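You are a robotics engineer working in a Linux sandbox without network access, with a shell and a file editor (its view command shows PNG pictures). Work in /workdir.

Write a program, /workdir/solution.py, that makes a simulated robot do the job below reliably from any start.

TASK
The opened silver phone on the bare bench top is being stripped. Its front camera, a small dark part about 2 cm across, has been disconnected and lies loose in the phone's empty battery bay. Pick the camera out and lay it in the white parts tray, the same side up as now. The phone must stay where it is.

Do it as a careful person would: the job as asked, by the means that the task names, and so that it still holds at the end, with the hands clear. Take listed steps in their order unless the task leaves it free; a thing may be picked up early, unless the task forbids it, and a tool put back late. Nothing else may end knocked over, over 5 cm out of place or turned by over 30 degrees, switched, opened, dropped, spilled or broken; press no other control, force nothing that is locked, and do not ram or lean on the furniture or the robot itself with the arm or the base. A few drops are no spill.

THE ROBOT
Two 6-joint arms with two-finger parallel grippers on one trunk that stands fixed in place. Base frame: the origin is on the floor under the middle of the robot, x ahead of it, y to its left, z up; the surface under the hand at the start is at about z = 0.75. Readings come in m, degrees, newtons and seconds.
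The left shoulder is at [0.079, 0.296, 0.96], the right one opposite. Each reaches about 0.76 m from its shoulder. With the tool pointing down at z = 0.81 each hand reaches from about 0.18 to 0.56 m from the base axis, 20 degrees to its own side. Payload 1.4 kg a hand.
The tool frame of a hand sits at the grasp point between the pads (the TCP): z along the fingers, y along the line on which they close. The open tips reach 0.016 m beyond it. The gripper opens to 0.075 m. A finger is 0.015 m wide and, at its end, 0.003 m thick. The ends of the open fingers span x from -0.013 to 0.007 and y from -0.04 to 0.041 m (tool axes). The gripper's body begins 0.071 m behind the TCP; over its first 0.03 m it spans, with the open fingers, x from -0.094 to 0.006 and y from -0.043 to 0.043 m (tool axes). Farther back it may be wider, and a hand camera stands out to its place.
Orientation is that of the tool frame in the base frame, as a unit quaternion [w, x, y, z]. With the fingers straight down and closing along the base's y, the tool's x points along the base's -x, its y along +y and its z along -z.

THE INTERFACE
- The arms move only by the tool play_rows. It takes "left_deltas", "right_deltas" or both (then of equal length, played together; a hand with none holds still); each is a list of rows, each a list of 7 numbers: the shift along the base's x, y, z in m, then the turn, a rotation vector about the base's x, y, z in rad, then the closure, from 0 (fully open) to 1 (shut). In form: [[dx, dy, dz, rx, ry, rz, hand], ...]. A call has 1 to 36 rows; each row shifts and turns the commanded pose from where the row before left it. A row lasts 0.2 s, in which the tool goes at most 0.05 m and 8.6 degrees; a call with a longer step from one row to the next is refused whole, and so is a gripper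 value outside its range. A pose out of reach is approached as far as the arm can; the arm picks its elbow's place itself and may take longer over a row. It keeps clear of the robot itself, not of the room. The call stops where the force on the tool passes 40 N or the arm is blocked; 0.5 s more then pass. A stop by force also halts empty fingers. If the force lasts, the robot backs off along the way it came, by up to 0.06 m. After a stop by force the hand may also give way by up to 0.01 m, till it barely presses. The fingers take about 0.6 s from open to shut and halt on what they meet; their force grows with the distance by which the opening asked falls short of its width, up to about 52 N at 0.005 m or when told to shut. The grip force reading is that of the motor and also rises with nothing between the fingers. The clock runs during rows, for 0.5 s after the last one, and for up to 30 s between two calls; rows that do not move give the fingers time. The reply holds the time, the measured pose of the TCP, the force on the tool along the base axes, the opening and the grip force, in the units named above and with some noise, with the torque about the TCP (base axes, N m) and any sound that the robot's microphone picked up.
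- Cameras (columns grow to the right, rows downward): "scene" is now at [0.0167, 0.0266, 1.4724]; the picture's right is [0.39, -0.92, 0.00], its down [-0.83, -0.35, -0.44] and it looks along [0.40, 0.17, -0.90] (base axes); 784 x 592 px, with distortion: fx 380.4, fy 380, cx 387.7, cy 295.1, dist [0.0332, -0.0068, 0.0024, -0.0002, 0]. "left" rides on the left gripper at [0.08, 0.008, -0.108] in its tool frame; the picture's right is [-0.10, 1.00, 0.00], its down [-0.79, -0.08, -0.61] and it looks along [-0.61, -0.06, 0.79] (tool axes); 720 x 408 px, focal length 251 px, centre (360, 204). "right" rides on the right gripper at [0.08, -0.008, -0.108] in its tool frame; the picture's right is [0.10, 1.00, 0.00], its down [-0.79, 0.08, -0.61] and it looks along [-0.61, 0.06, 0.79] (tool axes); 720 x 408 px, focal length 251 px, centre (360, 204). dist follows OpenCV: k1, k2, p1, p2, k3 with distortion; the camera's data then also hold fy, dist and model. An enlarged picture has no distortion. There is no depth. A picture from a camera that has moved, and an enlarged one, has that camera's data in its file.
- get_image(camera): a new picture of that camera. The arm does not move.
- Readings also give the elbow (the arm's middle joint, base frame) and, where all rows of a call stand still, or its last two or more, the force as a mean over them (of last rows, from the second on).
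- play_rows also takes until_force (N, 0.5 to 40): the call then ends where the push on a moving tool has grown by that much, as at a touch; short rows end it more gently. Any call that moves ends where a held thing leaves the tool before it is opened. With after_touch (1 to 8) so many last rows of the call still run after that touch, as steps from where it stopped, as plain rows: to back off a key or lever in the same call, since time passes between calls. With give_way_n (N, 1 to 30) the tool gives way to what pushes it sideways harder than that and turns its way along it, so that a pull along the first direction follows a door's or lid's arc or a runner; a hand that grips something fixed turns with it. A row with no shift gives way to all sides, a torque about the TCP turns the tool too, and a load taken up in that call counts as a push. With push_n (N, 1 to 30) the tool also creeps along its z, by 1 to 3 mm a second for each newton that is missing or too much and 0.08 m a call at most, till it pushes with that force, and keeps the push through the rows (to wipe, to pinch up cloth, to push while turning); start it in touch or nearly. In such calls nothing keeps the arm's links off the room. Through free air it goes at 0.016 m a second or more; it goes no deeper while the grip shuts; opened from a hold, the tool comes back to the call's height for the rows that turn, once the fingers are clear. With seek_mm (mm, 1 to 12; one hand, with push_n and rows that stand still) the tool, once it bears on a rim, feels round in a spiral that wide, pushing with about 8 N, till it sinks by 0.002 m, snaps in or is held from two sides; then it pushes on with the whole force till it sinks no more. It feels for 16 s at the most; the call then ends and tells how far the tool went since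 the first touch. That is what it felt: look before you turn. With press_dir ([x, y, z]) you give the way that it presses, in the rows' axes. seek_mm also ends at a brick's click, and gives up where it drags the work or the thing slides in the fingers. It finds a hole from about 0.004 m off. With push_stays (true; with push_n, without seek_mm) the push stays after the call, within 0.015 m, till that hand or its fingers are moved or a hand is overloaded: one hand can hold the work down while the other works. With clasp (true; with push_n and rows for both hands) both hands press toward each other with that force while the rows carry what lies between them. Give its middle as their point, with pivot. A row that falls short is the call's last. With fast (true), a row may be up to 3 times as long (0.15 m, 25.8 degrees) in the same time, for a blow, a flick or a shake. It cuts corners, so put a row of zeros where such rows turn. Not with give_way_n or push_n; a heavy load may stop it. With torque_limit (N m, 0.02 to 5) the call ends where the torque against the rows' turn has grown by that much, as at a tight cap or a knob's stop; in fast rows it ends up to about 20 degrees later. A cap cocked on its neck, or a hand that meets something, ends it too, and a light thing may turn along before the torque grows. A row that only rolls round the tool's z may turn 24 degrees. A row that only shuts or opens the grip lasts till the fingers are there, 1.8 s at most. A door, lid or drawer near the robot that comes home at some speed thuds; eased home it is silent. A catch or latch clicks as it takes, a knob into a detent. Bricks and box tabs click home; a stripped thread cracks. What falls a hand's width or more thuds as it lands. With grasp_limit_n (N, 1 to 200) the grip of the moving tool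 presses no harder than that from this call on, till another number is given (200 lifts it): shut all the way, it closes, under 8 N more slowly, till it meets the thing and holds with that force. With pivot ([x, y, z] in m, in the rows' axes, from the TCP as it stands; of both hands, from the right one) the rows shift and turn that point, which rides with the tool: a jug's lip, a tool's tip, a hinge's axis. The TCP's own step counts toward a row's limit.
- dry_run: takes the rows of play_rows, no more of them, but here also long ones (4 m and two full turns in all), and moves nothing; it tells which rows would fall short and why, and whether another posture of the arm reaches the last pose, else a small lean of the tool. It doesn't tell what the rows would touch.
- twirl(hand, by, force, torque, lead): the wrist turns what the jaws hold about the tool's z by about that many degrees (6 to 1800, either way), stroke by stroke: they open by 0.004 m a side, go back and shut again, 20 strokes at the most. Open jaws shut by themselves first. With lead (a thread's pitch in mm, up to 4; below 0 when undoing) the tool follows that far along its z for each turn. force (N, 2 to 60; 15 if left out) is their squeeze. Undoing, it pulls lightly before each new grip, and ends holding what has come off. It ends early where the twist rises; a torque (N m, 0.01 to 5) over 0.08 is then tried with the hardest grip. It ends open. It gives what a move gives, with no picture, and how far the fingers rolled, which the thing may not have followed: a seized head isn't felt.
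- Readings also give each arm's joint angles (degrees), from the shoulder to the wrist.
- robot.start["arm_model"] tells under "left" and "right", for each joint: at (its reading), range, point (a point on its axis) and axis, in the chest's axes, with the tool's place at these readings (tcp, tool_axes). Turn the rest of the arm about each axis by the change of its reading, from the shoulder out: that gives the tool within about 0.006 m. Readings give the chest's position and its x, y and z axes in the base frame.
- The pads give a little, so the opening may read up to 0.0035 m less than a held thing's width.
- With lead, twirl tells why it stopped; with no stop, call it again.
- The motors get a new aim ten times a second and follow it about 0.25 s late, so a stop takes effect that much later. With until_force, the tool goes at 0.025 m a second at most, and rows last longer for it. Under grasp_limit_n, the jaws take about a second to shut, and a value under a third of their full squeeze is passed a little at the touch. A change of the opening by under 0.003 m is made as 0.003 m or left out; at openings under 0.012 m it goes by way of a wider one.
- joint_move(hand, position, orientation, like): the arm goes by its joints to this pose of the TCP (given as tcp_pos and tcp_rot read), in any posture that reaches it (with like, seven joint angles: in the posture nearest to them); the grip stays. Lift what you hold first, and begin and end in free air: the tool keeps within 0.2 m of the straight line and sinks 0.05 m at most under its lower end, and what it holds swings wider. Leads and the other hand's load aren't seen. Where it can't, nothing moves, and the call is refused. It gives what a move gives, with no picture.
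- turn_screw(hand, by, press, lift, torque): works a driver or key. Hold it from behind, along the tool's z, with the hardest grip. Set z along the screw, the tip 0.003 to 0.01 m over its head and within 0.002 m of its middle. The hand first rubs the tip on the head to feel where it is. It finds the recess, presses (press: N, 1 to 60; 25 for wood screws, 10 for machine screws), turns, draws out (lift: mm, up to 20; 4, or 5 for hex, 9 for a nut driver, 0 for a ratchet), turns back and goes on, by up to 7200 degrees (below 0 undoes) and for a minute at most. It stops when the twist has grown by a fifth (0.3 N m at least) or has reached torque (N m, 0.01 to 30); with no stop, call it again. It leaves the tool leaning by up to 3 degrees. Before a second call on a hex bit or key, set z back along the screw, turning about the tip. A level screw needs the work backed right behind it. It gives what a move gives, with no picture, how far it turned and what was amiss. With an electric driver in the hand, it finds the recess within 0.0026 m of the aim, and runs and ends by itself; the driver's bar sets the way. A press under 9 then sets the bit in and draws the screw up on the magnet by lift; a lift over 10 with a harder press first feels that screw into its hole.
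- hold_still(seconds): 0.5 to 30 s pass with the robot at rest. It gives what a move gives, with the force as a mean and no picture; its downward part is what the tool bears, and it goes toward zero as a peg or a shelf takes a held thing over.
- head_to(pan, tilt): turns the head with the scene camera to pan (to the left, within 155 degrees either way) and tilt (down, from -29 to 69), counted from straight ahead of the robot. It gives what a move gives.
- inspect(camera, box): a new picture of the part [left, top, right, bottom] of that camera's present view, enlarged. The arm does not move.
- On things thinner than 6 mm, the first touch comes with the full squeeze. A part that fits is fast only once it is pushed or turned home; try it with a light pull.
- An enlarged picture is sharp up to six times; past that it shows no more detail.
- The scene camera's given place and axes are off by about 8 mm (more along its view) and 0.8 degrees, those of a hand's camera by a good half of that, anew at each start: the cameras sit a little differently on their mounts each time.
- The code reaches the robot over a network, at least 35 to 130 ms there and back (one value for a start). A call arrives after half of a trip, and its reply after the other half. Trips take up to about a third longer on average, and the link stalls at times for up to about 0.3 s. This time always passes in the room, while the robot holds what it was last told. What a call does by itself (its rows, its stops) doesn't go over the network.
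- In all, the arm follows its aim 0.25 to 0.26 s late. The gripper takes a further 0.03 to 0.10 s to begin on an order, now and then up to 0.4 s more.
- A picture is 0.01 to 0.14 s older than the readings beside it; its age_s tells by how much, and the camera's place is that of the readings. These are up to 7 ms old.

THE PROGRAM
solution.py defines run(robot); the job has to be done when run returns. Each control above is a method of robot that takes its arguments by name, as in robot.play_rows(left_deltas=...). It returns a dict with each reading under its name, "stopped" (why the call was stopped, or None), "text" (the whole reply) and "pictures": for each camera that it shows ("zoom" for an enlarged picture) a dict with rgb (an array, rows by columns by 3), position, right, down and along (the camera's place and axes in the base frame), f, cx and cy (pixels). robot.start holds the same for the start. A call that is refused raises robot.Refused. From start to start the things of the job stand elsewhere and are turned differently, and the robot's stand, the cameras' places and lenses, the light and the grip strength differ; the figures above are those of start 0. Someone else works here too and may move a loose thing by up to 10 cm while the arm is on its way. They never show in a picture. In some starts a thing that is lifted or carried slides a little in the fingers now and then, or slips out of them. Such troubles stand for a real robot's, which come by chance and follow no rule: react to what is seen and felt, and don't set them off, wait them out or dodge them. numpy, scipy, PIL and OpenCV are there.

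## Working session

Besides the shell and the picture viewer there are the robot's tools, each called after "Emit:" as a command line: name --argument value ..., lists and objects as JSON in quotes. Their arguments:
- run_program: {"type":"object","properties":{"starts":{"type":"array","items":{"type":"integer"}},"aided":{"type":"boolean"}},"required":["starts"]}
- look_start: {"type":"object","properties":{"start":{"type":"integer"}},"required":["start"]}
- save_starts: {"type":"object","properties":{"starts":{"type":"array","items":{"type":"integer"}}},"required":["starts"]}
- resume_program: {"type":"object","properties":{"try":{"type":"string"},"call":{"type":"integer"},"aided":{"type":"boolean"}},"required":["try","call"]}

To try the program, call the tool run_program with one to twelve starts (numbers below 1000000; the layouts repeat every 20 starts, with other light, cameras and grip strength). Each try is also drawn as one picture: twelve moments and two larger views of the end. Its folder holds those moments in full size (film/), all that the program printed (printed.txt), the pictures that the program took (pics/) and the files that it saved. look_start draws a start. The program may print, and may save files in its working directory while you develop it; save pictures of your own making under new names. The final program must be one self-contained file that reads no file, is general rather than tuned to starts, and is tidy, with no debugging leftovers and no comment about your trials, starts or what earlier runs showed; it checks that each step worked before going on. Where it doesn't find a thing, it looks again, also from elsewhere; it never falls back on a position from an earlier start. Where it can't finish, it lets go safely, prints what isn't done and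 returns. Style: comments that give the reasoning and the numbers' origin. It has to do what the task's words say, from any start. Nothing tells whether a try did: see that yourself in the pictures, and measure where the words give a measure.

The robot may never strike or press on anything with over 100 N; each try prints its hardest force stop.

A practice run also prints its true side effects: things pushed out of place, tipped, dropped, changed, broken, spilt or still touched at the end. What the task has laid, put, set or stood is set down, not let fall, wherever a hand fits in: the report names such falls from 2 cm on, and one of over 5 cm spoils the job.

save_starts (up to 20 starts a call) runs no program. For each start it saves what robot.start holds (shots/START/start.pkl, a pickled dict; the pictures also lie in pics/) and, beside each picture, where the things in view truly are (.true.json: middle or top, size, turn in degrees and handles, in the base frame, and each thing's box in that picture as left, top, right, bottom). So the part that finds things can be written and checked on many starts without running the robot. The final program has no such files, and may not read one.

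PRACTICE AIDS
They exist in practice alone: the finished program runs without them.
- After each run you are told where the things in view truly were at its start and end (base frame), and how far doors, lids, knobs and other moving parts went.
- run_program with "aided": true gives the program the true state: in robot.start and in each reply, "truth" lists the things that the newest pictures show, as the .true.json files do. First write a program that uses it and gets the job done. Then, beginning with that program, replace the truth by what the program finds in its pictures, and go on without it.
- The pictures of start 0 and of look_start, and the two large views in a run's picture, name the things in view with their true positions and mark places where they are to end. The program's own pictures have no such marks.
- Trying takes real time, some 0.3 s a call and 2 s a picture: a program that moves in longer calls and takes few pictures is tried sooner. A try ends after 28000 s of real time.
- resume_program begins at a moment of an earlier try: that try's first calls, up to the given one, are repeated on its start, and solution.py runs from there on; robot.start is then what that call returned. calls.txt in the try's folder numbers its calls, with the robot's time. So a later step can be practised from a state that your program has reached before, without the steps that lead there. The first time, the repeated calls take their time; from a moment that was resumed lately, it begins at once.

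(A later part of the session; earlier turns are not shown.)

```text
 0. ] lead [-0.53  0.64 -0.17 -0.43 -0.64 -0.48] F [0.8, -0.1, 2.0] None
left goal [432.7 189.  828.7] err [ 0.7 -0.3 -3.9] [-0.2  0.5 -0.5] lead [ 0.21  0.51 -0.4  -0.21  0.37  0.34] F [-7.0, 2.5, 0.6] None
left goal [476.7 103.  811.7] err [0.  2.  2.8] [-0.3 -0.   0.2] lead [ 0.52  1.08 -0.75  0.26  0.59  0.4 ] F [-1.3, 0.4, 1.2] None
left goal [476.7 103.  781.7] err [-0.3 -1.2 -0.1] [ 0.1  0.2 -0.1] lead [ 0.36  0.81  0.5  -0.72  0.54  0.35] F [-2.7, 1.8, 1.5] None
left goal [476.7 103.  781.7] err [-0.3  1.4 -2.2] [ 0.3 -0.   0.4] lead [ 0.04 -0.58  0.18 -0.4   0.19  0.07] F [4.4, -1.9, -1.9] None
left goal [478.7 103.  781.7] err [ 1.1 -0.6  2.6] [-0.3 -0.1 -0.3] lead [ 0.13  0.85 -0.21 -0.17 -0.1  -0.12] F [2.0, -0.4, 0.0] None
left goal [478.7 103.  781.7] err [ 1.2 -0.1 -0.5] [ 0.1 -0.2  0.1] lead [ 0.12  0.66  0.8  -0.65  0.32  0.26] F [-0.1, 0.5, 3.2] None
left goal [476.7 105.  781.7] err [-3.5  0.8 -4.8] [ 0.1  0.4 -0.2] lead [ 0.04 -0.73 -0.18  0.01 -0.21 -0.09] F [8.3, -4.1, -3.1] None
left goal [476.7 105.  781.7] err [-0.9 -1.8  1.3] [0.1 0.2 0.1] lead [-0.21 -0.79 -0.48 -0.09 -0.3   0.02] F [6.7, -3.2, -2.5] None
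left goal [474.7 103.  781.7] err [ 1.9  0.9 -1.8] [-0.3 -0.3  0.2] lead [ 0.04 -0.92  0.07  0.08 -0.19  0.04] F [4.7, -2.7, -0.1] None
left goal [474.7 103.  781.7] err [-1.3  0.3 -0.5] [ 0.1  0.3 -0.1] lead [ 0.36 -0.98 -0.67  0.35 -0.16  0.11] F [-0.1, 0.9, -2.1] None
left goal [476.7 101.  781.7] err [-1.  -0.8  1.5] [-0.1 -0.2 -0. ] lead [ 0.23  0.76 -1.16  0.57 -0.16 -0.01] F [-3.3, 2.4, 0.3] None
left goal [476.7 101.  781.7] err [2.  0.1 2. ] [-0.1 -0.1  0.1] lead [ 0.03  0.66 -0.47  0.09 -0.06 -0.46] F [-3.4, 0.9, 0.9] None
left goal [476.7 103.  783.7] err [ 0.3 -1.7 -1.4] [ 0.  -0.1 -0.3] lead [-0.17 -0.94  0.55 -0.33 -0.09 -0.31] F [4.5, -2.1, -1.8] None
left goal [476.7 103.  783.7] err [ 0.8 -0.3 -1.7] [-0.  -0.   0.1] lead [-0.16 -1.25  0.73 -0.16 -0.12  0.07] F [4.2, -3.0, -1.1] None
left goal [476.7 103.  781.7] err [-1.5  0.9 -0.6] [0.1 0.2 0.1] lead [-0.14 -1.12  0.34 -0.13 -0.16 -0.03] F [4.9, -2.4, -1.2] None
left goal [476.7 103.  781.7] err [ 1.4 -0.8  1. ] [-0.2 -0.2 -0. ] lead [-0.11  0.14 -0.11 -0.14 -0.02 -0.  ] F [-4.8, 1.8, 1.0] None
left goal [476.7 103.  801.7] err [-2.3  1.3 -2. ] [ 0.5  0.5 -0.1] lead [-0.16 -1.36 -0.16 -0.01  0.39  0.05] F [-4.6, 2.1, -2.7] None
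left goal [446.2 -87.2 804.5] err [-0.9 -1.6  6. ] [-0.7 -0.5 -0.3] lead [ 0.05  1.11 -1.24  0.17 -0.06 -0.33] F [-6.9, 6.8, 0.4] None

start 23: the program ran to its end; ended at 27 s after 33 calls; force stops 0; side effects: none; picture: runs/006_start23/film.png
truly, at the start (base frame, m): front camera middle [0.526, 0.099, 0.753], turned -90.0 degrees; white parts tray top [0.459, -0.085, 0.753], turned 34.0 degrees; opened phone middle [0.53, 0.09, 0.753], turned -90.0 degrees; parts tray middle [0.459, -0.085, 0.757], turned 34.0 degrees; speaker module middle [0.48, 0.07, 0.753], turned -90.0 degrees; logic board middle [0.54, 0.082, 0.753], turned -90.0 degrees
truly, at the end (base frame, m): front camera middle [0.526, 0.099, 0.753], turned -90.0 degrees; white parts tray top [0.459, -0.085, 0.753], turned 34.0 degrees; opened phone middle [0.53, 0.09, 0.753], turned -90.0 degrees; parts tray middle [0.459, -0.085, 0.757], turned 34.0 degrees; speaker module middle [0.48, 0.07, 0.753], turned -90.0 degrees; logic board middle [0.54, 0.082, 0.753], turned -90.0 degrees; phone screw middle [0.561, 0.062, 0.753], turned -90.0 degrees; rear camera middle [0.591, 0.07, 0.753], turned -90.0 degrees; curved tweezers middle [0.819, -0.139, 0.787], turned -5.0 degrees; tweezer arm middle [0.809, -0.136, 0.792], turned to 3.2 degrees (shut 0.0, open 3.0); repair mat middle [0.85, 0.0, 0.786], turned -88.0 degrees; right folding leg middle [0.868, -0.087, 0.76], turned to 0.1 degrees (shut 0.0, open 102.0); lap desk middle [0.867, 0.028, 0.766], turned -90.0 degrees
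truly, parts that move: fan dial turns from 0 (shut) to 120 (open) degrees: 0 at the start, 0 to 0 on the way, 0 at the end; tweezer arm turns from 0 (shut) to 3 (open) degrees: 3.2 at the start, 3.2 to 3.2 on the way, 3.2 at the end; right folding leg turns from 0 (shut) to 102 (open) degrees: 0.1 at the start, 0.1 to 0.1 on the way, 0.1 at the end
5 -0.2 -0.5] lead [ 0.01 -0.28  0.31  0.65 -0.7  -0.28] F [3.8, 0.5, 0.7] None
left goal [482.7 189.  828.7] err [-1.2  5.9 -3.5] [ 0.   0.5 -0.3] lead [ 0.37  1.07 -1.16  0.08  0.61  0.51] F [-8.5, 3.0, -0.4] None
left goal [526.7 103.  811.7] err [ 0.3 -1.3  1.6] [-0.1 -0.3  0.1] lead [ 0.25  1.33 -1.29  0.77  0.57  0.29] F [-7.1, 4.0, 0.5] None
left goal [526.7 103.  781.7] err [ 1.2 -0.3 -1.4] [ 0.3 -0.2 -0.2] lead [ 0.17  0.91 -0.04  0.24  0.3  -0.01] F [0.8, -0.7, 2.2] None
left goal [526.7 103.  781.7] err [-0.8 -0.4 -2.1] [0.2 0.3 0.3] lead [ 0.08 -0.83  0.4  -0.11 -0.45  0.15] F [3.8, -1.3, -0.8] None
left goal [528.7 103.  781.7] err [-1.4  1.1 -0.1] [-0.1  0.6 -0. ] lead [-0.11  0.24  0.06 -0.32 -0.07 -0.22] F [4.4, -2.2, 0.1] None
left goal [528.7 103.  781.7] err [-1.9 -0.1 -1.5] [ 0.1 -0.2 -0.2] lead [ 0.09 -0.44 -0.7   0.18  0.36 -0.13] F [0.3, 1.1, -1.1] None
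left goal [526.7 105.  781.7] err [0.3 0.6 0.8] [-0.1 -0.1 -0.1] lead [-0.17 -0.27 -0.84  0.79 -0.14  0.08] F [6.9, -3.7, -0.7] None
left goal [526.7 105.  781.7] err [ 1.3 -0.2  1.1] [-0.2 -0.1  0.1] lead [-0.06  0.87 -1.06  0.54  0.06  0.54] F [-7.7, 3.4, 1.4] None
left goal [524.7 103.  781.7] err [ 1.1 -0.   0.6] [ 0.2 -0.3  0.6] lead [ 0.26 -0.43 -0.13 -0.    0.29 -0.03] F [11.5, -4.8, -2.2] None
left goal [524.7 103.  781.7] err [-0.5 -1.4 -0.2] [ 0.  -0.  -0.1] lead [ 0.08 -0.42 -0.17  0.07 -0.36 -0.56] F [3.8, -1.4, -0.3] None
left goal [526.7 101.  781.7] err [-0.2 -0.6  3.1] [-0.2  0.1 -0.3] lead [ 0.08  1.09 -0.64  0.13 -0.1  -0.36] F [-0.4, 0.5, 1.0] None
left goal [526.7 101.  781.7] err [-0.1  2.1 -2.6] [0.4 0.3 0.3] lead [ 0.2   0.58  0.53 -0.76  0.2   0.02] F [-8.9, 4.0, 1.2] None
left goal [526.7 103.  783.7] err [-1.3 -0.9 -5.5] [-0.1  0.5 -0.5] lead [ 0.13 -1.47  0.77 -0.65 -0.08 -0.11] F [1.0, -2.0, -1.1] None
left goal [526.7 103.  783.7] err [0.2 0.2 1. ] [-0.  -0.3  0.1] lead [ 0.13 -1.07  0.21 -0.25  0.41  0.27] F [0.4, -0.1, -1.4] None
left goal [526.7 103.  781.7] err [ 1.3 -0.4  2.6] [-0.1 -0.7  0.1] lead [ 0.09  0.97 -1.42  0.6   0.22  0.17] F [-0.4, -0.5, 0.7] None
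left goal [526.7 103.  781.7] err [ 0.  -0.6  2.4] [-0.1  0.2 -0. ] lead [ 0.09  0.89 -0.69  0.36 -0.22  0.14] F [-9.6, 3.6, 0.2] None
left goal [526.7 103.  801.7] err [-1.2 -0.3 -6.1] [0.3 0.5 0.1] lead [-0.02 -1.31 -0.29  0.25  0.24 -0.1 ] F [0.3, 0.1, -2.3] None
left goal [454.1 -80.3 804.5] err [3.6 0.1 7. ] [-0.4 -0.4 -0. ] lead [ 0.27  0.37  0.44 -0.85 -0.22 -0.32] F [1.4, -1.1, 0.9] None

start 24: the program ran to its end; ended at 29 s after 33 calls; force stops 0; side effects: none; picture: runs/006_start24/film.png
truly, at the start (base frame, m): front camera middle [0.426, 0.099, 0.753], turned -90.0 degrees; white parts tray top [0.376, -0.115, 0.753], turned -167.0 degrees; opened phone middle [0.43, 0.09, 0.753], turned -90.0 degrees; speaker module middle [0.38, 0.07, 0.753], turned -90.0 degrees; parts tray middle [0.376, -0.115, 0.757], turned -167.0 degrees; logic board middle [0.44, 0.082, 0.753], turned -90.0 degrees; rear camera middle [0.491, 0.07, 0.753], turned -90.0 degrees; speaker module middle [0.649, 0.256, 0.8], turned -85.0 degrees; fan rotor middle [0.547, 0.459, 1.156], turned to -0.2 degrees (shut 0.0, open 360.0)
truly, at the end (base frame, m): front camera middle [0.426, 0.099, 0.753], turned -90.0 degrees; white parts tray top [0.376, -0.115, 0.753], turned -167.0 degrees; opened phone middle [0.43, 0.09, 0.753], turned -90.0 degrees; parts tray middle [0.376, -0.115, 0.757], turned -167.0 degrees; speaker module middle [0.38, 0.07, 0.753], turned -90.0 degrees; logic board middle [0.44, 0.082, 0.753], turned -90.0 degrees; curved tweezers middle [0.719, -0.139, 0.787], turned -5.0 degrees; tweezer arm middle [0.709, -0.136, 0.792], turned to 3.2 degrees (shut 0.0, open 3.0); repair mat middle [0.75, 0.0, 0.786], turned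 -88.0 degrees; right folding leg middle [0.768, -0.087, 0.76], turned to 0.1 degrees (shut 0.0, open 102.0); lap desk middle [0.767, 0.028, 0.766], turned -90.0 degrees; speaker module middle [0.649, 0.256, 0.8], turned -85.0 degrees; flat screwdriver middle [0.823, -0.096, 0.799], turned 177.0 degrees; flat screwdriver swivel middle [0.826, -0.042, 0.8], turned to 0.0 degrees (shut 0.0, open 360.0)
truly, parts that move: fan rotor turns from 0 (shut) to 360 (open) degrees: -0.2 at the start, -0.2 to -0.2 on the way, -0.2 at the end; tilting fan head turns from 0 (shut) to 30 (open) degrees: -0 at the start, -0 to -0 on the way, -0 at the end; tweezer arm turns from 0 (shut) to 3 (open) degrees: 3.2 at the start, 3.2 to 3.2 on the way, 3.2 at the end; right folding leg turns from 0 (shut) to 102 (open) degrees: 0.1 at the start, 0.1 to 0.1 on the way, 0.1 at the end; flat screwdriver swivel turns from 0 (shut) to 360 (open) degrees: 0 at the start, 0 to 0 on the way, 0 at the end
 [-0.2 -0.1  0.1] lead [-0.29 -0.47  0.33 -0.12 -0.5  -0.47] F [5.4, 0.8, 1.9] None
left goal [382.7 189.  828.7] err [-0.8  1.  -1. ] [-0.5  0.4 -0. ] lead [ 0.48  0.73 -0.52 -0.11  0.58  0.36] F [-5.5, 2.8, 0.1] None
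left goal [426.7 103.  811.7] err [-1.9 -0.7 -0.6] [-0.1  0.1 -0.1] lead [ 0.32  0.92 -1.    0.69  0.69  0.31] F [-6.3, 4.5, 0.2] None
left goal [426.7 103.  781.7] err [ 1.1 -0.1  0.4] [0.1 0.1 0.2] lead [ 0.01  0.7   0.28 -0.26  0.61  0.12] F [0.7, 0.0, 1.2] None
left goal [426.7 103.  781.7] err [ 0.2  1.  -1. ] [0.3 0.1 0. ] lead [ 0.04 -0.81  0.45 -0.42  0.34 -0.32] F [5.6, -3.9, -2.8] None
left goal [428.7 103.  781.7] err [ 1.5 -1.7  2.2] [-0.2 -0.3 -0.3] lead [-0.05 -0.68  0.05 -0.54 -0.19 -0.17] F [-2.1, 1.6, -1.2] None
left goal [428.7 103.  781.7] err [-1.5 -0.8 -2.6] [-0.1 -0.1  0.1] lead [-0.21  0.56  0.19  0.21 -0.16  0.04] F [1.4, 0.2, 2.2] None
left goal [426.7 105.  781.7] err [-2.9  0.6 -1.8] [ 0.4  0.7 -0.3] lead [-0.32 -1.06  0.35  0.09 -0.11 -0.24] F [5.2, -2.6, -1.9] None
left goal [426.7 105.  781.7] err [ 0.9 -0.6  1. ] [-0.4 -0.4  0.1] lead [-0.28 -0.73  0.03  0.07  0.01  0.17] F [3.9, -3.1, -1.7] None
left goal [424.7 103.  781.7] err [-0.8  1.  -0.3] [ 0.2  0.2 -0.1] lead [0.09 0.52 0.01 0.38 0.51 0.3 ] F [4.7, -2.6, 0.4] None
left goal [424.7 103.  781.7] err [-1.2  1.9 -0.6] [0.3 0.3 0.3] lead [ 0.19  0.5  -0.08 -0.45  0.34  0.17] F [0.9, -0.4, 0.3] None
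left goal [426.7 101.  781.7] err [ 4.2 -2.8  2.2] [-0.6 -0.7  0.1] lead [ 0.19  0.53 -0.33 -0.06 -0.12  0.08] F [1.4, 0.2, 0.7] None
left goal [426.7 101.  781.7] err [-2.   0.7 -1.8] [0.3 0.3 0. ] lead [ 0.09  0.39  0.23  0.37  0.3  -0.03] F [3.3, -1.1, 0.5] None
left goal [426.7 103.  783.7] err [-2.4  1.7 -2.5] [ 0.3  0.7 -0.2] lead [-0.16 -1.25  0.23 -0.03 -0.13 -0.23] F [1.3, -0.7, -1.5] None
left goal [426.7 103.  783.7] err [ 2.3 -0.   1. ] [-0.1 -0.5  0.2] lead [-0.06 -1.1   0.24 -0.2   0.34  0.16] F [1.7, -1.3, -1.6] None
left goal [426.7 103.  781.7] err [ 1.5 -0.9  0.9] [-0.4 -0.3  0.1] lead [ 0.    0.28  0.28  0.07 -0.09  0.11] F [-4.7, 0.7, 1.5] None
left goal [426.7 103.  781.7] err [-1.9  0.7  0.4] [ 0.2  0.2 -0.1] lead [-0.09  0.49  0.03  0.37  0.39  0.14] F [-4.3, 3.4, 1.9] None
left goal [426.7 103.  801.7] err [-1.1  0.7 -0.9] [0.1 0.4 0. ] lead [-0.04 -0.97 -0.62  0.03 -0.12  0.16] F [2.6, -2.2, -2.1] None
left goal [ 371.9 -109.6  804.5] err [ 2.4 -2.8  4.9] [-0.7 -0.6  0.1] lead [ 0.32  0.68 -0.34 -0.23 -0.19 -0.35] F [-0.3, 0.6, 1.3] None

start 25: the program ran to its end; ended at 26 s after 33 calls; force stops 0; side effects: none; picture: runs/006_start25/film.png
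truly, at the start (base frame, m): front camera middle [0.476, 0.099, 0.753], turned -90.0 degrees; white parts tray top [0.394, -0.031, 0.753], turned 178.0 degrees; opened phone middle [0.48, 0.09, 0.753], turned -90.0 degrees; parts tray middle [0.394, -0.031, 0.757], turned 178.0 degrees; speaker module middle [0.43, 0.07, 0.753], turned -90.0 degrees; logic board middle [0.49, 0.082, 0.753], turned -90.0 degrees; rear camera middle [0.541, 0.07, 0.753], turned -90.0 degrees; speaker module middle [0.699, 0.256, 0.8], turned -85.0 degrees; fan dial middle [0.566, 0.531, 0.951], turned to 0.0 degrees (shut 0.0, open 120.0); tweezer arm middle [0.759, -0.136, 0.792], turned to 3.2 degrees (shut 0.0, open 3.0); curved tweezers middle [0.769, -0.139, 0.787], turned -5.0 degrees; table fan middle [0.601, 0.524, 0.935], turned -90.0 degrees; fan rotor middle [0.597, 0.459, 1.156], turned to -0.2 degrees (shut 0.0, open 360.0); opened phone middle [0.747, 0.28, 0.8], turned -85.0 degrees; tilting fan head middle [0.597, 0.489, 1.157], turned to -0.0 degrees (shut 0.0, open 30.0); logic board middle [0.757, 0.272, 0.799], turned -85.0 degrees
truly, at the end (base frame, m): front camera middle [0.476, 0.099, 0.753], turned -90.0 degrees; white parts tray top [0.394, -0.031, 0.753], turned 178.0 degrees; opened phone middle [0.48, 0.09, 0.753], turned -90.0 degrees; parts tray middle [0.394, -0.031, 0.757], turned 178.0 degrees; speaker module middle [0.43, 0.07, 0.753], turned -90.0 degrees; logic board middle [0.49, 0.082, 0.753], turned -90.0 degrees; rear camera middle [0.541, 0.07, 0.753], turned -90.0 degrees; tweezer arm middle [0.759, -0.136, 0.792], turned to 3.2 degrees (shut 0.0, open 3.0); speaker module middle [0.699, 0.256, 0.8], turned -85.0 degrees; repair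 mat middle [0.8, 0.0, 0.786], turned -88.0 degrees; right folding leg middle [0.818, -0.087, 0.76], turned to 0.1 degrees (shut 0.0, open 102.0); lap desk middle [0.817, 0.028, 0.766], turned -90.0 degrees
truly, parts that move: fan dial turns from 0 (shut) to 120 (open) degrees: 0 at the start, 0 to 0 on the way, 0 at the end; tweezer arm turns from 0 (shut) to 3 (open) degrees: 3.2 at the start, 3.2 to 3.2 on the way, 3.2 at the end; fan rotor turns from 0 (shut) to 360 (open) degrees: -0.2 at the start, -0.2 to -0.2 on the way, -0.2 at the end; tilting fan head turns from 0 (shut) to 30 (open) degrees: -0 at the start, -0 to -0 on the way, -0 at the end; right folding leg turns from 0 (shut) to 102 (open) degrees: 0.1 at the start, 0.1 to 0.1 on the way, 0.1 at the end
ad [ 0.35 -0.54  0.6   0.15 -0.55  0.17] F [3.6, 1.6, 1.6] None
left goal [432.7 189.  828.7] err [ 1.7 -0.1  1.1] [ 0.   0.1 -0.1] lead [ 0.18  0.51  0.51 -0.88  0.25  0.13] F [1.2, -0.2, 0.1] None
left goal [476.7 103.  811.7] err [-1.9 -1.  -2.2] [ 0.1 -0.  -0.3] lead [-0.09  0.61 -0.2   0.23  0.1   0.21] F [-7.3, 4.2, -0.2] None
left goal [476.7 103.  781.7] err [-0.1 -0.   1.7] [-0.2  0.1  0.1] lead [-0.35  0.83  0.57 -0.49 -0.26  0.17] F [-2.7, -0.4, 2.1] None
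left goal [476.7 103.  781.7] err [-0.8  1.  -1.6] [-0.   0.1  0.1] lead [-0.27  0.88  0.1  -0.13  0.38  0.13] F [5.4, -2.9, 0.1] None
left goal [478.7 103.  781.7] err [-0.4  1.1  0. ] [0.2 0.4 0. ] lead [-0.18  0.62 -0.15 -0.31  0.35 -0.28] F [-7.9, 3.8, 0.2] None
left goal [478.7 103.  781.7] err [ 1.6  0.1 -0.8] [-0.  -0.3  0.1] lead [-0.12 -0.8   0.68 -0.5   0.23 -0.31] F [7.5, -3.8, -1.7] None
left goal [476.7 105.  781.7] err [-2.1  0.8 -2.1] [ 0.   0.3 -0.2] lead [-0.1  -0.77  0.12 -0.23 -0.23 -0.09] F [5.6, -3.1, -2.0] None
left goal [476.7 105.  781.7] err [-0.9  0.3 -0.1] [-0.   0.1  0.1] lead [-0.1  -0.63 -0.91  0.37  0.4   0.27] F [-4.5, 3.1, -2.6] None
left goal [474.7 103.  781.7] err [ 0.9 -0.2  0.3] [-0.1  0.1  0.3] lead [ 0.34 -0.8  -0.51  0.12  0.51  0.01] F [3.1, -1.2, -1.7] None
left goal [474.7 103.  781.7] err [ 0.2 -0.7  0. ] [-0.1 -0.2 -0.5] lead [ 0.26 -0.73  0.12 -0.14  0.57 -0.09] F [9.8, -2.8, -3.1] None
left goal [476.7 101.  781.7] err [-1.8  0.6  1.4] [ 0.2 -0.1 -0.1] lead [ 0.15  1.06 -1.23  0.43  0.33  0.41] F [-0.1, 0.8, -0.6] None
left goal [476.7 101.  781.7] err [ 1.  -2.1  1.7] [-0.3 -0.1  0.2] lead [ 0.05  0.97 -0.63  0.05 -0.14  0.07] F [-9.3, 5.3, 2.0] None
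left goal [476.7 103.  783.7] err [-0.3 -0.  -3.8] [-0.1  0.1 -0. ] lead [-0.27 -0.63 -0.2   0.16 -0.   -0.39] F [9.5, -4.4, -1.8] None
left goal [476.7 103.  783.7] err [-1.4  2.1  0.4] [ 0.5  0.3 -0.1] lead [-0.22 -0.55 -0.99  0.19  0.33 -0.21] F [4.1, -2.1, -2.5] None
left goal [476.7 103.  781.7] err [ 2.5 -1.7  1.3] [-0.4 -0.7  0.3] lead [-0.26  0.97 -1.13  0.37 -0.31 -0.08] F [-1.4, 0.9, 0.0] None
left goal [476.7 103.  781.7] err [0.4 0.8 2.2] [ 0.1  0.4 -0.1] lead [-0.13  0.78 -0.21 -0.24 -0.22 -0.35] F [-1.1, 0.1, 0.8] None
left goal [476.7 103.  801.7] err [-2.1 -0.3 -3.5] [ 0.1  0.6 -0.2] lead [ 0.13 -1.02 -0.08 -0.47 -0.05  0.23] F [7.1, -4.6, -2.4] None
left goal [391.6 -28.7 805.7] err [ 2.1 -0.   0.5] [-0.5 -0.5  0.3] lead [ 0.31  0.62 -0.63  0.39 -0.04 -0.35] F [-4.1, 4.7, -0.3] None

start 26: the program ran to its end; ended at 29 s after 33 calls; force stops 0; side effects: none; picture: runs/006_start26/film.png
truly, at the start (base frame, m): front camera middle [0.476, 0.049, 0.753], turned -90.0 degrees; white parts tray top [0.447, -0.21, 0.753], turned -165.0 degrees; opened phone middle [0.48, 0.04, 0.753], turned -90.0 degrees; speaker module middle [0.43, 0.02, 0.753], turned -90.0 degrees; logic board middle [0.49, 0.032, 0.753], turned -90.0 degrees; parts tray middle [0.447, -0.21, 0.757], turned -165.0 degrees; opened phone middle [0.747, 0.23, 0.8], turned -85.0 degrees; mobile phone middle [0.76, 0.224, 0.786], turned -88.0 degrees; table fan middle [0.601, 0.474, 0.935], turned -90.0 degrees; fan rotor middle [0.597, 0.409, 1.156], turned to -0.2 degrees (shut 0.0, open 360.0); tilting fan head middle [0.597, 0.439, 1.157], turned to -0.0 degrees (shut 0.0, open 30.0)
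truly, at the end (base frame, m): front camera middle [0.476, 0.049, 0.753], turned -90.0 degrees; white parts tray top [0.447, -0.21, 0.753], turned -165.0 degrees; opened phone middle [0.48, 0.04, 0.753], turned -90.0 degrees; parts tray middle [0.447, -0.21, 0.757], turned -165.0 degrees; speaker module middle [0.43, 0.02, 0.753], turned -90.0 degrees; phone screw middle [0.449, 0.027, 0.753], turned -90.0 degrees; logic board middle [0.49, 0.032, 0.753], turned -90.0 degrees; curved tweezers middle [0.768, -0.189, 0.787], turned -5.0 degrees; tweezer arm middle [0.759, -0.186, 0.792], turned to 3.2 degrees (shut 0.0, open 3.0); repair mat middle [0.8, -0.05, 0.786], turned -88.0 degrees; right folding leg middle [0.818, -0.137, 0.76], turned to 0.1 degrees (shut 0.0, open 102.0); lap desk middle [0.817, -0.022, 0.766], turned -90.0 degrees; speaker module middle [0.699, 0.206, 0.8], turned -85.0 degrees
truly, parts that move: fan rotor turns from 0 (shut) to 360 (open) degrees: -0.2 at the start, -0.2 to -0.2 on the way, -0.2 at the end; tilting fan head turns from 0 (shut) to 30 (open) degrees: -0 at the start, -0 to -0 on the way, -0 at the end; fan dial turns from 0 (shut) to 120 (open) degrees: 0 at the start, 0 to 0 on the way, 0 at the end; tweezer arm turns from 0 (shut) to 3 (open) degrees: 3.2 at the start, 3.2 to 3.2 on the way, 3.2 at the end; right folding leg turns from 0 (shut) to 102 (open) degrees: 0.1 at the start, 0.1 to 0.1 on the way, 0.1 at the end
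.2] lead [-0.32  0.41  0.27 -0.64  0.33 -0.5 ] F [1.6, 1.5, 1.8] None
left goal [432.7 139.  828.7] err [-2.5  0.5  2. ] [-0.4  0.1 -0.2] lead [ 0.32  1.53 -1.42  0.19  0.41  0.45] F [2.4, -0.6, -0.2] None
left goal [476.7  53.  811.7] err [ 0.6 -1.8 -1.6] [ 0.   0.3 -0.1] lead [ 0.22  0.71 -0.25  0.1   0.55  0.45] F [-9.2, 6.4, -0.7] None
left goal [476.7  53.  781.7] err [-0.6 -0.1  0.8] [0.1 0.1 0.2] lead [ 0.16  0.78  0.57 -0.7   0.45  0.16] F [1.9, 0.3, 2.2] None
left goal [476.7  53.  781.7] err [-0.1  0.9 -1.3] [ 0.1  0.1 -0.2] lead [ 0.21  0.67  0.48 -0.6   0.41 -0.04] F [-2.3, 2.0, 0.6] None
left goal [478.7  53.  781.7] err [-0.4 -0.9 -0.5] [ 0.2 -0.2  0.1] lead [ 0.01  0.64 -0.31  0.01  0.08  0.15] F [-8.2, 4.9, 1.0] None
left goal [478.7  53.  781.7] err [ 1.5  0.3 -0.7] [-0.3 -0.1 -0. ] lead [-0.13  0.53 -0.26  0.32 -0.22 -0.13] F [-5.7, 3.4, 0.9] None
left goal [476.7  55.  781.7] err [-3.3  1.5 -4.5] [ 0.6  0.5 -0.2] lead [ 0.09 -1.04 -0.   -0.17  0.15 -0.05] F [6.4, -3.1, -2.5] None
left goal [476.7  55.  781.7] err [ 0.8 -0.2  1.7] [-0.5 -0.2 -0. ] lead [-0.13 -0.69 -1.03  0.14 -0.13  0.07] F [0.8, -0.9, -2.0] None
left goal [474.7  53.  781.7] err [ 1.4 -0.   1.9] [-0.1 -0.2  0.3] lead [ 0.33  0.69 -0.76  0.5   0.48  0.32] F [-3.5, 2.5, -0.4] None
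left goal [474.7  53.  781.7] err [-0.7 -1.8  0.4] [ 0.2 -0.2  0. ] lead [ 0.01  0.67  0.14 -0.15  0.14 -0.45] F [4.3, -1.9, 0.8] None
left goal [476.7  51.  781.7] err [0.4 0.5 2.3] [-0.1  0.1 -0. ] lead [-0.22  0.85 -0.39 -0.01 -0.31 -0.34] F [-11.0, 5.4, 1.3] None
left goal [476.7  51.  781.7] err [-0.4 -0.2 -1.2] [-0.1 -0.1 -0.2] lead [ 0.1   0.91 -0.04 -0.08  0.38 -0.14] F [1.7, -0.7, 1.1] None
left goal [476.7  53.  783.7] err [-1.7  1.1 -1.5] [ 0.4  0.4 -0.1] lead [-0.28 -0.56 -0.01  0.09  0.29 -0.07] F [-1.4, 0.5, -0.9] None
left goal [476.7  53.  783.7] err [ 2.  -0.6 -0.1] [-0.  -0.4  0.2] lead [-0.28 -0.7   0.25 -0.22  0.07 -0.26] F [-1.4, -0.5, -0.9] None
left goal [476.7  53.  781.7] err [ 0.9 -1.1  1.3] [-0.3 -0.1 -0. ] lead [-0.24 -0.69  0.54 -0.29 -0.27 -0.24] F [9.1, -6.4, -1.0] None
left goal [476.7  53.  781.7] err [-1.4  1.4 -2.8] [0.1 0.2 0. ] lead [-0.19 -0.68 -0.14  0.16  0.34 -0.2 ] F [2.0, -1.6, -0.7] None
left goal [476.7  53.  801.7] err [0.3 0.3 0.2] [0.2 0.3 0. ] lead [-0.15 -1.12  0.01 -0.13  0.3  -0.18] F [-1.1, 1.5, -1.9] None
left goal [ 394.4 -140.7  804.5] err [ 2.4 -1.4  2.5] [-0.8 -0.4  0.3] lead [ 0.34  0.55 -0.38  0.18 -0.25 -0.36] F [-8.6, 11.8, 0.2] None

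start 27: the program ran to its end; ended at 27 s after 33 calls; force stops 0; side effects: none; picture: runs/006_start27/film.png
truly, at the start (base frame, m): front camera middle [0.476, 0.149, 0.753], turned -90.0 degrees; white parts tray top [0.45, -0.088, 0.753], turned 84.0 degrees; opened phone middle [0.48, 0.14, 0.753], turned -90.0 degrees; parts tray middle [0.45, -0.088, 0.757], turned 84.0 degrees; speaker module middle [0.43, 0.12, 0.753], turned -90.0 degrees; logic board middle [0.489, 0.132, 0.753], turned -90.0 degrees; fan dial middle [0.566, 0.581, 0.951], turned to 0.0 degrees (shut 0.0, open 120.0); fan rotor middle [0.597, 0.51, 1.156], turned to -0.2 degrees (shut 0.0, open 360.0); tilting fan head middle [0.597, 0.539, 1.157], turned to -0.0 degrees (shut 0.0, open 30.0); table fan middle [0.601, 0.574, 0.935], turned -90.0 degrees
truly, at the end (base frame, m): front camera middle [0.476, 0.149, 0.753], turned -90.0 degrees; white parts tray top [0.45, -0.088, 0.753], turned 84.0 degrees; opened phone middle [0.48, 0.14, 0.753], turned -90.0 degrees; parts tray middle [0.45, -0.088, 0.757], turned 84.0 degrees; speaker module middle [0.43, 0.12, 0.753], turned -90.0 degrees; phone screw middle [0.51, 0.112, 0.753], turned -90.0 degrees; logic board middle [0.489, 0.132, 0.753], turned -90.0 degrees; curved tweezers middle [0.769, -0.089, 0.787], turned -5.0 degrees; tweezer arm middle [0.759, -0.086, 0.792], turned to 3.2 degrees (shut 0.0, open 3.0); right folding leg middle [0.818, -0.037, 0.76], turned to 0.1 degrees (shut 0.0, open 102.0); repair mat middle [0.8, 0.05, 0.786], turned -88.0 degrees; lap desk middle [0.817, 0.078, 0.766], turned -90.0 degrees; flat screwdriver middle [0.873, -0.045, 0.799], turned 177.0 degrees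; flat screwdriver swivel middle [0.876, 0.008, 0.8], turned to 0.0 degrees (shut 0.0, open 360.0); cross screwdriver swivel middle [0.879, -0.168, 0.822], turned to -1.6 degrees (shut 0.0, open 360.0); brass-capped screwdriver middle [0.887, -0.057, 0.798], turned 172.0 degrees
truly, parts that move: fan dial turns from 0 (shut) to 120 (open) degrees: 0 at the start, 0 to 0 on the way, 0 at the end; fan rotor turns from 0 (shut) to 360 (open) degrees: -0.2 at the start, -0.2 to -0.2 on the way, -0.2 at the end; tilting fan head turns from 0 (shut) to 30 (open) degrees: -0 at the start, -0 to -0 on the way, -0 at the end; tweezer arm turns from 0 (shut) to 3 (open) degrees: 3.2 at the start, 3.2 to 3.2 on the way, 3.2 at the end; right folding leg turns from 0 (shut) to 102 (open) degrees: 0.1 at the start, 0.1 to 0.1 on the way, 0.1 at the end; flat screwdriver swivel turns from 0 (shut) to 360 (open) degrees: 0 at the start, 0 to 0 on the way, 0 at the end; cross screwdriver swivel turns from 0 (shut) to 360 (open) degrees: -1.6 at the start, -1.6 to -1.6 on the way, -1.6 at the end
 -0.1] lead [ 0.72 -0.26  0.33  0.13 -0.1   0.43] F [1.7, 0.8, 0.7] None
left goal [432.7 239.  828.7] err [-4.5 -1.1 -0.2] [ 0.3  0.1 -0.2] lead [ 0.1   1.   -1.29 -0.09  0.2   0.42] F [-6.9, 2.3, -0.4] None
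left goal [476.7 153.  811.7] err [2.5 0.3 0.2] [-0.4 -0.4  0.1] lead [ 0.32  0.97 -1.21  0.88  0.42  0.52] F [-7.9, 3.2, -0.2] None
left goal [476.7 153.  781.7] err [ 2.9 -0.2  1.7] [-0.1  0.1  0.3] lead [ 0.48  0.56  0.74 -0.47  0.55  0.32] F [-1.1, 0.7, 2.0] None
left goal [476.7 153.  781.7] err [-1.   0.1 -1.5] [ 0.1  0.3 -0.2] lead [ 0.44 -0.95  0.82 -0.62  0.55  0.02] F [2.1, -0.3, -0.4] None
left goal [478.7 153.  781.7] err [-1.2  1.4 -0.9] [ 0.4  0.2 -0.1] lead [ 0.1   0.32 -0.12 -0.17  0.3   0.16] F [-7.8, 3.7, 1.1] None
left goal [478.7 153.  781.7] err [-1.3  0.2 -0.7] [-0.1  0.3  0.3] lead [ 0.17  0.31 -0.26 -0.26 -0.13  0.34] F [-7.6, 2.0, 1.1] None
left goal [476.7 155.  781.7] err [ 1.  -0.5 -0.4] [-0.1 -0.3 -0. ] lead [ 0.15 -0.98  0.4  -0.39  0.49 -0.15] F [2.1, -1.9, -2.4] None
left goal [476.7 155.  781.7] err [-1.1 -0.1  0.1] [ 0.2 -0.3 -0.1] lead [-0.03 -0.6  -0.27  0.62  0.16 -0.17] F [2.7, -0.6, -3.3] None
left goal [474.7 153.  781.7] err [ 0.4 -1.4  1.8] [-0.2  0.1 -0. ] lead [ 0.26  0.71 -0.61  0.18 -0.22  0.22] F [-6.3, 2.7, 1.1] None
left goal [474.7 153.  781.7] err [ 0.6 -0.8 -0.4] [ 0.1 -0.2  0. ] lead [ 0.13  0.61  0.24 -0.22  0.2   0.11] F [4.6, -1.0, 0.0] None
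left goal [476.7 151.  781.7] err [-1.  -0.5 -0.2] [-0.2  0.1 -0. ] lead [ 0.12  0.76 -0.82  0.49 -0.18  0.08] F [-8.5, 2.4, 1.0] None
left goal [476.7 151.  781.7] err [1.  0.2 0.3] [ 0.1 -0.2  0. ] lead [ 0.12  0.72 -0.67  0.49  0.27  0.1 ] F [-2.9, 1.5, 0.8] None
left goal [476.7 153.  783.7] err [-0.7  0.2 -2.4] [-0.2  0.4 -0.4] lead [-0.12 -0.94  0.19  0.47  0.06  0.03] F [5.8, -2.1, -1.8] None
left goal [476.7 153.  783.7] err [-2.6  2.4 -1.8] [0.4 0.7 0.4] lead [ 0.01 -1.2   0.24 -0.18  0.47  0.29] F [4.4, -2.3, -3.2] None
left goal [476.7 153.  781.7] err [ 1.5 -2.4  2.6] [-0.2 -0.5 -0. ] lead [ 0.16 -0.9   0.34 -0.56 -0.13 -0.38] F [7.9, -2.8, -1.7] None
left goal [476.7 153.  781.7] err [0.2 1.  1.2] [-0.1 -0.1 -0. ] lead [-0.03  0.62  0.22 -0.05 -0.01 -0.23] F [3.0, -1.7, 0.5] None
left goal [476.7 153.  801.7] err [-0.7  0.4 -2.8] [ 0.3 -0.1 -0.2] lead [ 0.24 -0.78 -1.    0.53  0.37  0.42] F [-1.4, 0.3, -3.8] None
left goal [445.2 -83.2 804.5] err [ 0.5 -0.7  7.2] [-0.5 -0.3  0.3] lead [ 0.26  1.35 -1.06  0.25 -0.21 -0.34] F [-2.6, 1.2, 0.9] None

start 28: the program ran to its end; ended at 31 s after 33 calls; force stops 0; side effects: none; picture: runs/006_start28/film.png
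truly, at the start (base frame, m): front camera middle [0.426, 0.149, 0.753], turned -90.0 degrees; white parts tray top [0.374, -0.109, 0.753], turned -84.0 degrees; opened phone middle [0.43, 0.14, 0.753], turned -90.0 degrees; parts tray middle [0.374, -0.109, 0.757], turned -84.0 degrees; speaker module middle [0.38, 0.12, 0.753], turned -90.0 degrees; logic board middle [0.439, 0.132, 0.753], turned -90.0 degrees; rear camera middle [0.491, 0.12, 0.753], turned -90.0 degrees; speaker module middle [0.649, 0.306, 0.8], turned -85.0 degrees
truly, at the end (base frame, m): front camera middle [0.426, 0.149, 0.753], turned -90.0 degrees; white parts tray top [0.374, -0.109, 0.753], turned -84.0 degrees; opened phone middle [0.43, 0.14, 0.753], turned -90.0 degrees; parts tray middle [0.374, -0.109, 0.757], turned -84.0 degrees; speaker module middle [0.38, 0.12, 0.753], turned -90.0 degrees; phone screw middle [0.398, 0.127, 0.753], turned -90.0 degrees; logic board middle [0.439, 0.132, 0.753], turned -90.0 degrees; rear camera middle [0.491, 0.12, 0.753], turned -90.0 degrees; curved tweezers middle [0.719, -0.089, 0.787], turned -5.0 degrees; tweezer arm middle [0.709, -0.086, 0.792], turned to 3.2 degrees (shut 0.0, open 3.0); repair mat middle [0.75, 0.05, 0.786], turned -88.0 degrees; lap desk middle [0.767, 0.078, 0.766], turned -90.0 degrees; flat screwdriver middle [0.823, -0.045, 0.799], turned 177.0 degrees
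truly, parts that move: fan rotor turns from 0 (shut) to 360 (open) degrees: -0.2 at the start, -0.2 to -0.2 on the way, -0.2 at the end; tweezer arm turns from 0 (shut) to 3 (open) degrees: 3.2 at the start, 3.2 to 3.2 on the way, 3.2 at the end
 [-0.09  0.34 -0.09 -0.25  0.06 -0.16] F [3.7, 1.3, 1.5] None
left goal [382.7 239.  828.7] err [-5.5 -2.6  2.3] [-0.5  0.5 -0. ] lead [ 0.23  0.85 -0.17 -0.85  0.56  0.12] F [-4.9, 1.6, 0.3] None
left goal [426.7 153.  811.7] err [-0.1 -1.9 -1.6] [-0.3  0.1 -0.3] lead [ 0.1   0.6  -0.17 -0.02  0.9   0.2 ] F [-5.7, 3.3, 0.2] None
left goal [426.7 153.  781.7] err [ 1.7  1.1 -0.5] [ 0.5 -0.6  0.4] lead [-0.31  0.62  0.41 -0.03  0.1  -0.12] F [2.5, -0.9, 1.3] None
left goal [426.7 153.  781.7] err [-1.5  0.9 -1. ] [ 0.1  0.7 -0.2] lead [-0.22  0.25  0.08 -0.28 -0.31 -0.32] F [-6.6, 2.7, 1.5] None
left goal [428.7 153.  781.7] err [1.7 0.7 0. ] [ 0.  -0.5  0. ] lead [-0.11  0.37 -0.15 -0.22  0.14  0.3 ] F [-0.3, 0.4, 1.1] None
left goal [428.7 153.  781.7] err [-1.1  0.   0. ] [-0.4  0.3  0.1] lead [ 0.02  0.45 -0.27  0.21 -0.03  0.27] F [-1.2, 0.5, 0.4] None
left goal [426.7 155.  781.7] err [ 0.4  1.1 -0.4] [ 0.2 -0.   0.1] lead [ 0.1  -0.9   0.51 -0.31  0.35 -0.23] F [4.3, -2.5, -1.5] None
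left goal [426.7 155.  781.7] err [-1.  -0.8 -0.8] [ 0.1  0.1 -0.3] lead [-0.12 -0.97  0.43 -0.26 -0.35 -0.09] F [2.0, 0.2, -0.3] None
left goal [424.7 153.  781.7] err [ 1.3 -1.   1. ] [-0.5 -0.1  0.2] lead [ 0.36 -0.95  0.68 -0.31  0.05  0.25] F [3.5, -0.6, -2.3] None
left goal [424.7 153.  781.7] err [-1.5  0.7  0.9] [ 0.1 -0.2 -0.2] lead [ 0.29 -0.46  0.07 -0.07  0.5  -0.05] F [-2.4, 1.8, -0.9] None
left goal [426.7 151.  781.7] err [ 1.  -1.4  1.6] [-0.1  0.1  0.2] lead [ 0.22  0.75 -0.1  -0.08 -0.01  0.13] F [-6.2, 2.9, 0.7] None
left goal [426.7 151.  781.7] err [-1.8  0.8 -2.8] [ 0.1  0.2 -0.3] lead [ 0.2   0.58  0.18 -0.18 -0.02 -0.04] F [3.7, -2.4, -0.4] None
left goal [426.7 153.  783.7] err [-3.1  0.8 -3. ] [ 0.2  0.5 -0.1] lead [-0.22 -0.93 -0.96  0.4  -0.05 -0.01] F [-2.8, 0.8, -1.2] None
left goal [426.7 153.  783.7] err [ 2.7 -0.4  2.1] [-0.1 -0.3 -0. ] lead [-0.13 -0.91 -0.4   0.15 -0.03  0.09] F [2.1, -1.3, -2.9] None
left goal [426.7 153.  781.7] err [ 0.2  0.4 -1.4] [-0.1 -0.4 -0. ] lead [-0.09  0.5  -0.27  0.53 -0.06  0.15] F [0.5, -0.9, 2.0] None
left goal [426.7 153.  781.7] err [-1.1 -0.6  0.3] [ 0.1  0.2 -0.2] lead [-0.25  0.51 -0.95  0.76 -0.11  0.21] F [-8.6, 3.0, 1.5] None
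left goal [426.7 153.  801.7] err [ 0.   0.8 -0.7] [-0.   0.2  0.2] lead [-0.1  -0.91 -0.87  0.66 -0.04  0.12] F [0.5, -0.1, -3.9] None
left goal [ 372.  -106.4  805.7] err [-1.  -1.6  5.5] [-0.6 -0.6  0.4] lead [ 0.01  1.69 -2.19  1.49 -0.31 -0.42] F [-7.5, 10.3, 0.0] None

start 29: the program ran to its end; ended at 28 s after 33 calls; force stops 0; side effects: none; picture: runs/006_start29/film.png
truly, at the start (base frame, m): front camera middle [0.426, 0.099, 0.753], turned -90.0 degrees; white parts tray top [0.36, -0.132, 0.753], turned 131.0 degrees; opened phone middle [0.43, 0.09, 0.753], turned -90.0 degrees; parts tray middle [0.36, -0.132, 0.757], turned 131.0 degrees; speaker module middle [0.38, 0.07, 0.753], turned -90.0 degrees; logic board middle [0.44, 0.082, 0.753], turned -90.0 degrees; rear camera middle [0.491, 0.07, 0.753], turned -90.0 degrees; tweezer arm middle [0.709, -0.136, 0.792], turned to 3.2 degrees (shut 0.0, open 3.0); speaker module middle [0.649, 0.256, 0.8], turned -85.0 degrees; speaker module middle [0.662, 0.251, 0.793], turned -82.0 degrees; repair mat middle [0.75, 0.0, 0.786], turned -88.0 degrees; opened phone middle [0.697, 0.28, 0.8], turned -85.0 degrees; fan rotor middle [0.547, 0.459, 1.156], turned to -0.2 degrees (shut 0.0, open 360.0)
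truly, at the end (base frame, m): front camera middle [0.426, 0.099, 0.753], turned -90.0 degrees; white parts tray top [0.36, -0.132, 0.753], turned 131.0 degrees; opened phone middle [0.43, 0.09, 0.753], turned -90.0 degrees; parts tray middle [0.36, -0.132, 0.757], turned 131.0 degrees; speaker module middle [0.38, 0.07, 0.753], turned -90.0 degrees; logic board middle [0.44, 0.082, 0.753], turned -90.0 degrees; curved tweezers middle [0.719, -0.139, 0.787], turned -5.0 degrees; tweezer arm middle [0.709, -0.136, 0.792], turned to 3.2 degrees (shut 0.0, open 3.0); right folding leg middle [0.768, -0.087, 0.76], turned to 0.1 degrees (shut 0.0, open 102.0); repair mat middle [0.75, 0.0, 0.786], turned -88.0 degrees; lap desk middle [0.767, 0.028, 0.766], turned -90.0 degrees
truly, parts that move: tweezer arm turns from 0 (shut) to 3 (open) degrees: 3.2 at the start, 3.2 to 3.2 on the way, 3.2 at the end; fan rotor turns from 0 (shut) to 360 (open) degrees: -0.2 at the start, -0.2 to -0.2 on the way, -0.2 at the end; tilting fan head turns from 0 (shut) to 30 (open) degrees: -0 at the start, -0 to -0 on the way, -0 at the end; lamp switch turns from -12 (shut) to 12 (open) degrees: 12 at the start, 12 to 12 on the way, 12 at the end; right folding leg turns from 0 (shut) to 102 (open) degrees: 0.1 at the start, 0.1 to 0.1 on the way, 0.1 at the end
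 ] lead [-0.35 -0.36  0.49  0.17 -0.01 -0.18] F [1.2, 1.3, 0.7] None
left goal [382.7 189.  828.7] err [-1.6 -0.7 -1.6] [-0.4  0.6 -0.4] lead [ 0.34  0.73 -0.31 -0.38  0.64  0.44] F [-3.4, 2.1, 1.4] None
left goal [426.7 103.  811.7] err [-0.1 -0.1 -1. ] [ 0.3 -0.  -0.2] lead [ 0.22  0.58 -0.29  0.22  0.42  0.57] F [-4.8, 3.4, 0.0] None
left goal [426.7 103.  781.7] err [-0.8 -1.8  0.7] [-0.  -0.2  0.3] lead [-0.06  0.77  0.33 -0.25 -0.35 -0.03] F [0.4, 0.7, 2.1] None
left goal [426.7 103.  781.7] err [ 0.8  0.7 -1.1] [ 0.  -0.  -0.2] lead [-0.3   0.6  -0.4  -0.04 -0.33 -0.17] F [-9.2, 3.4, 1.8] None
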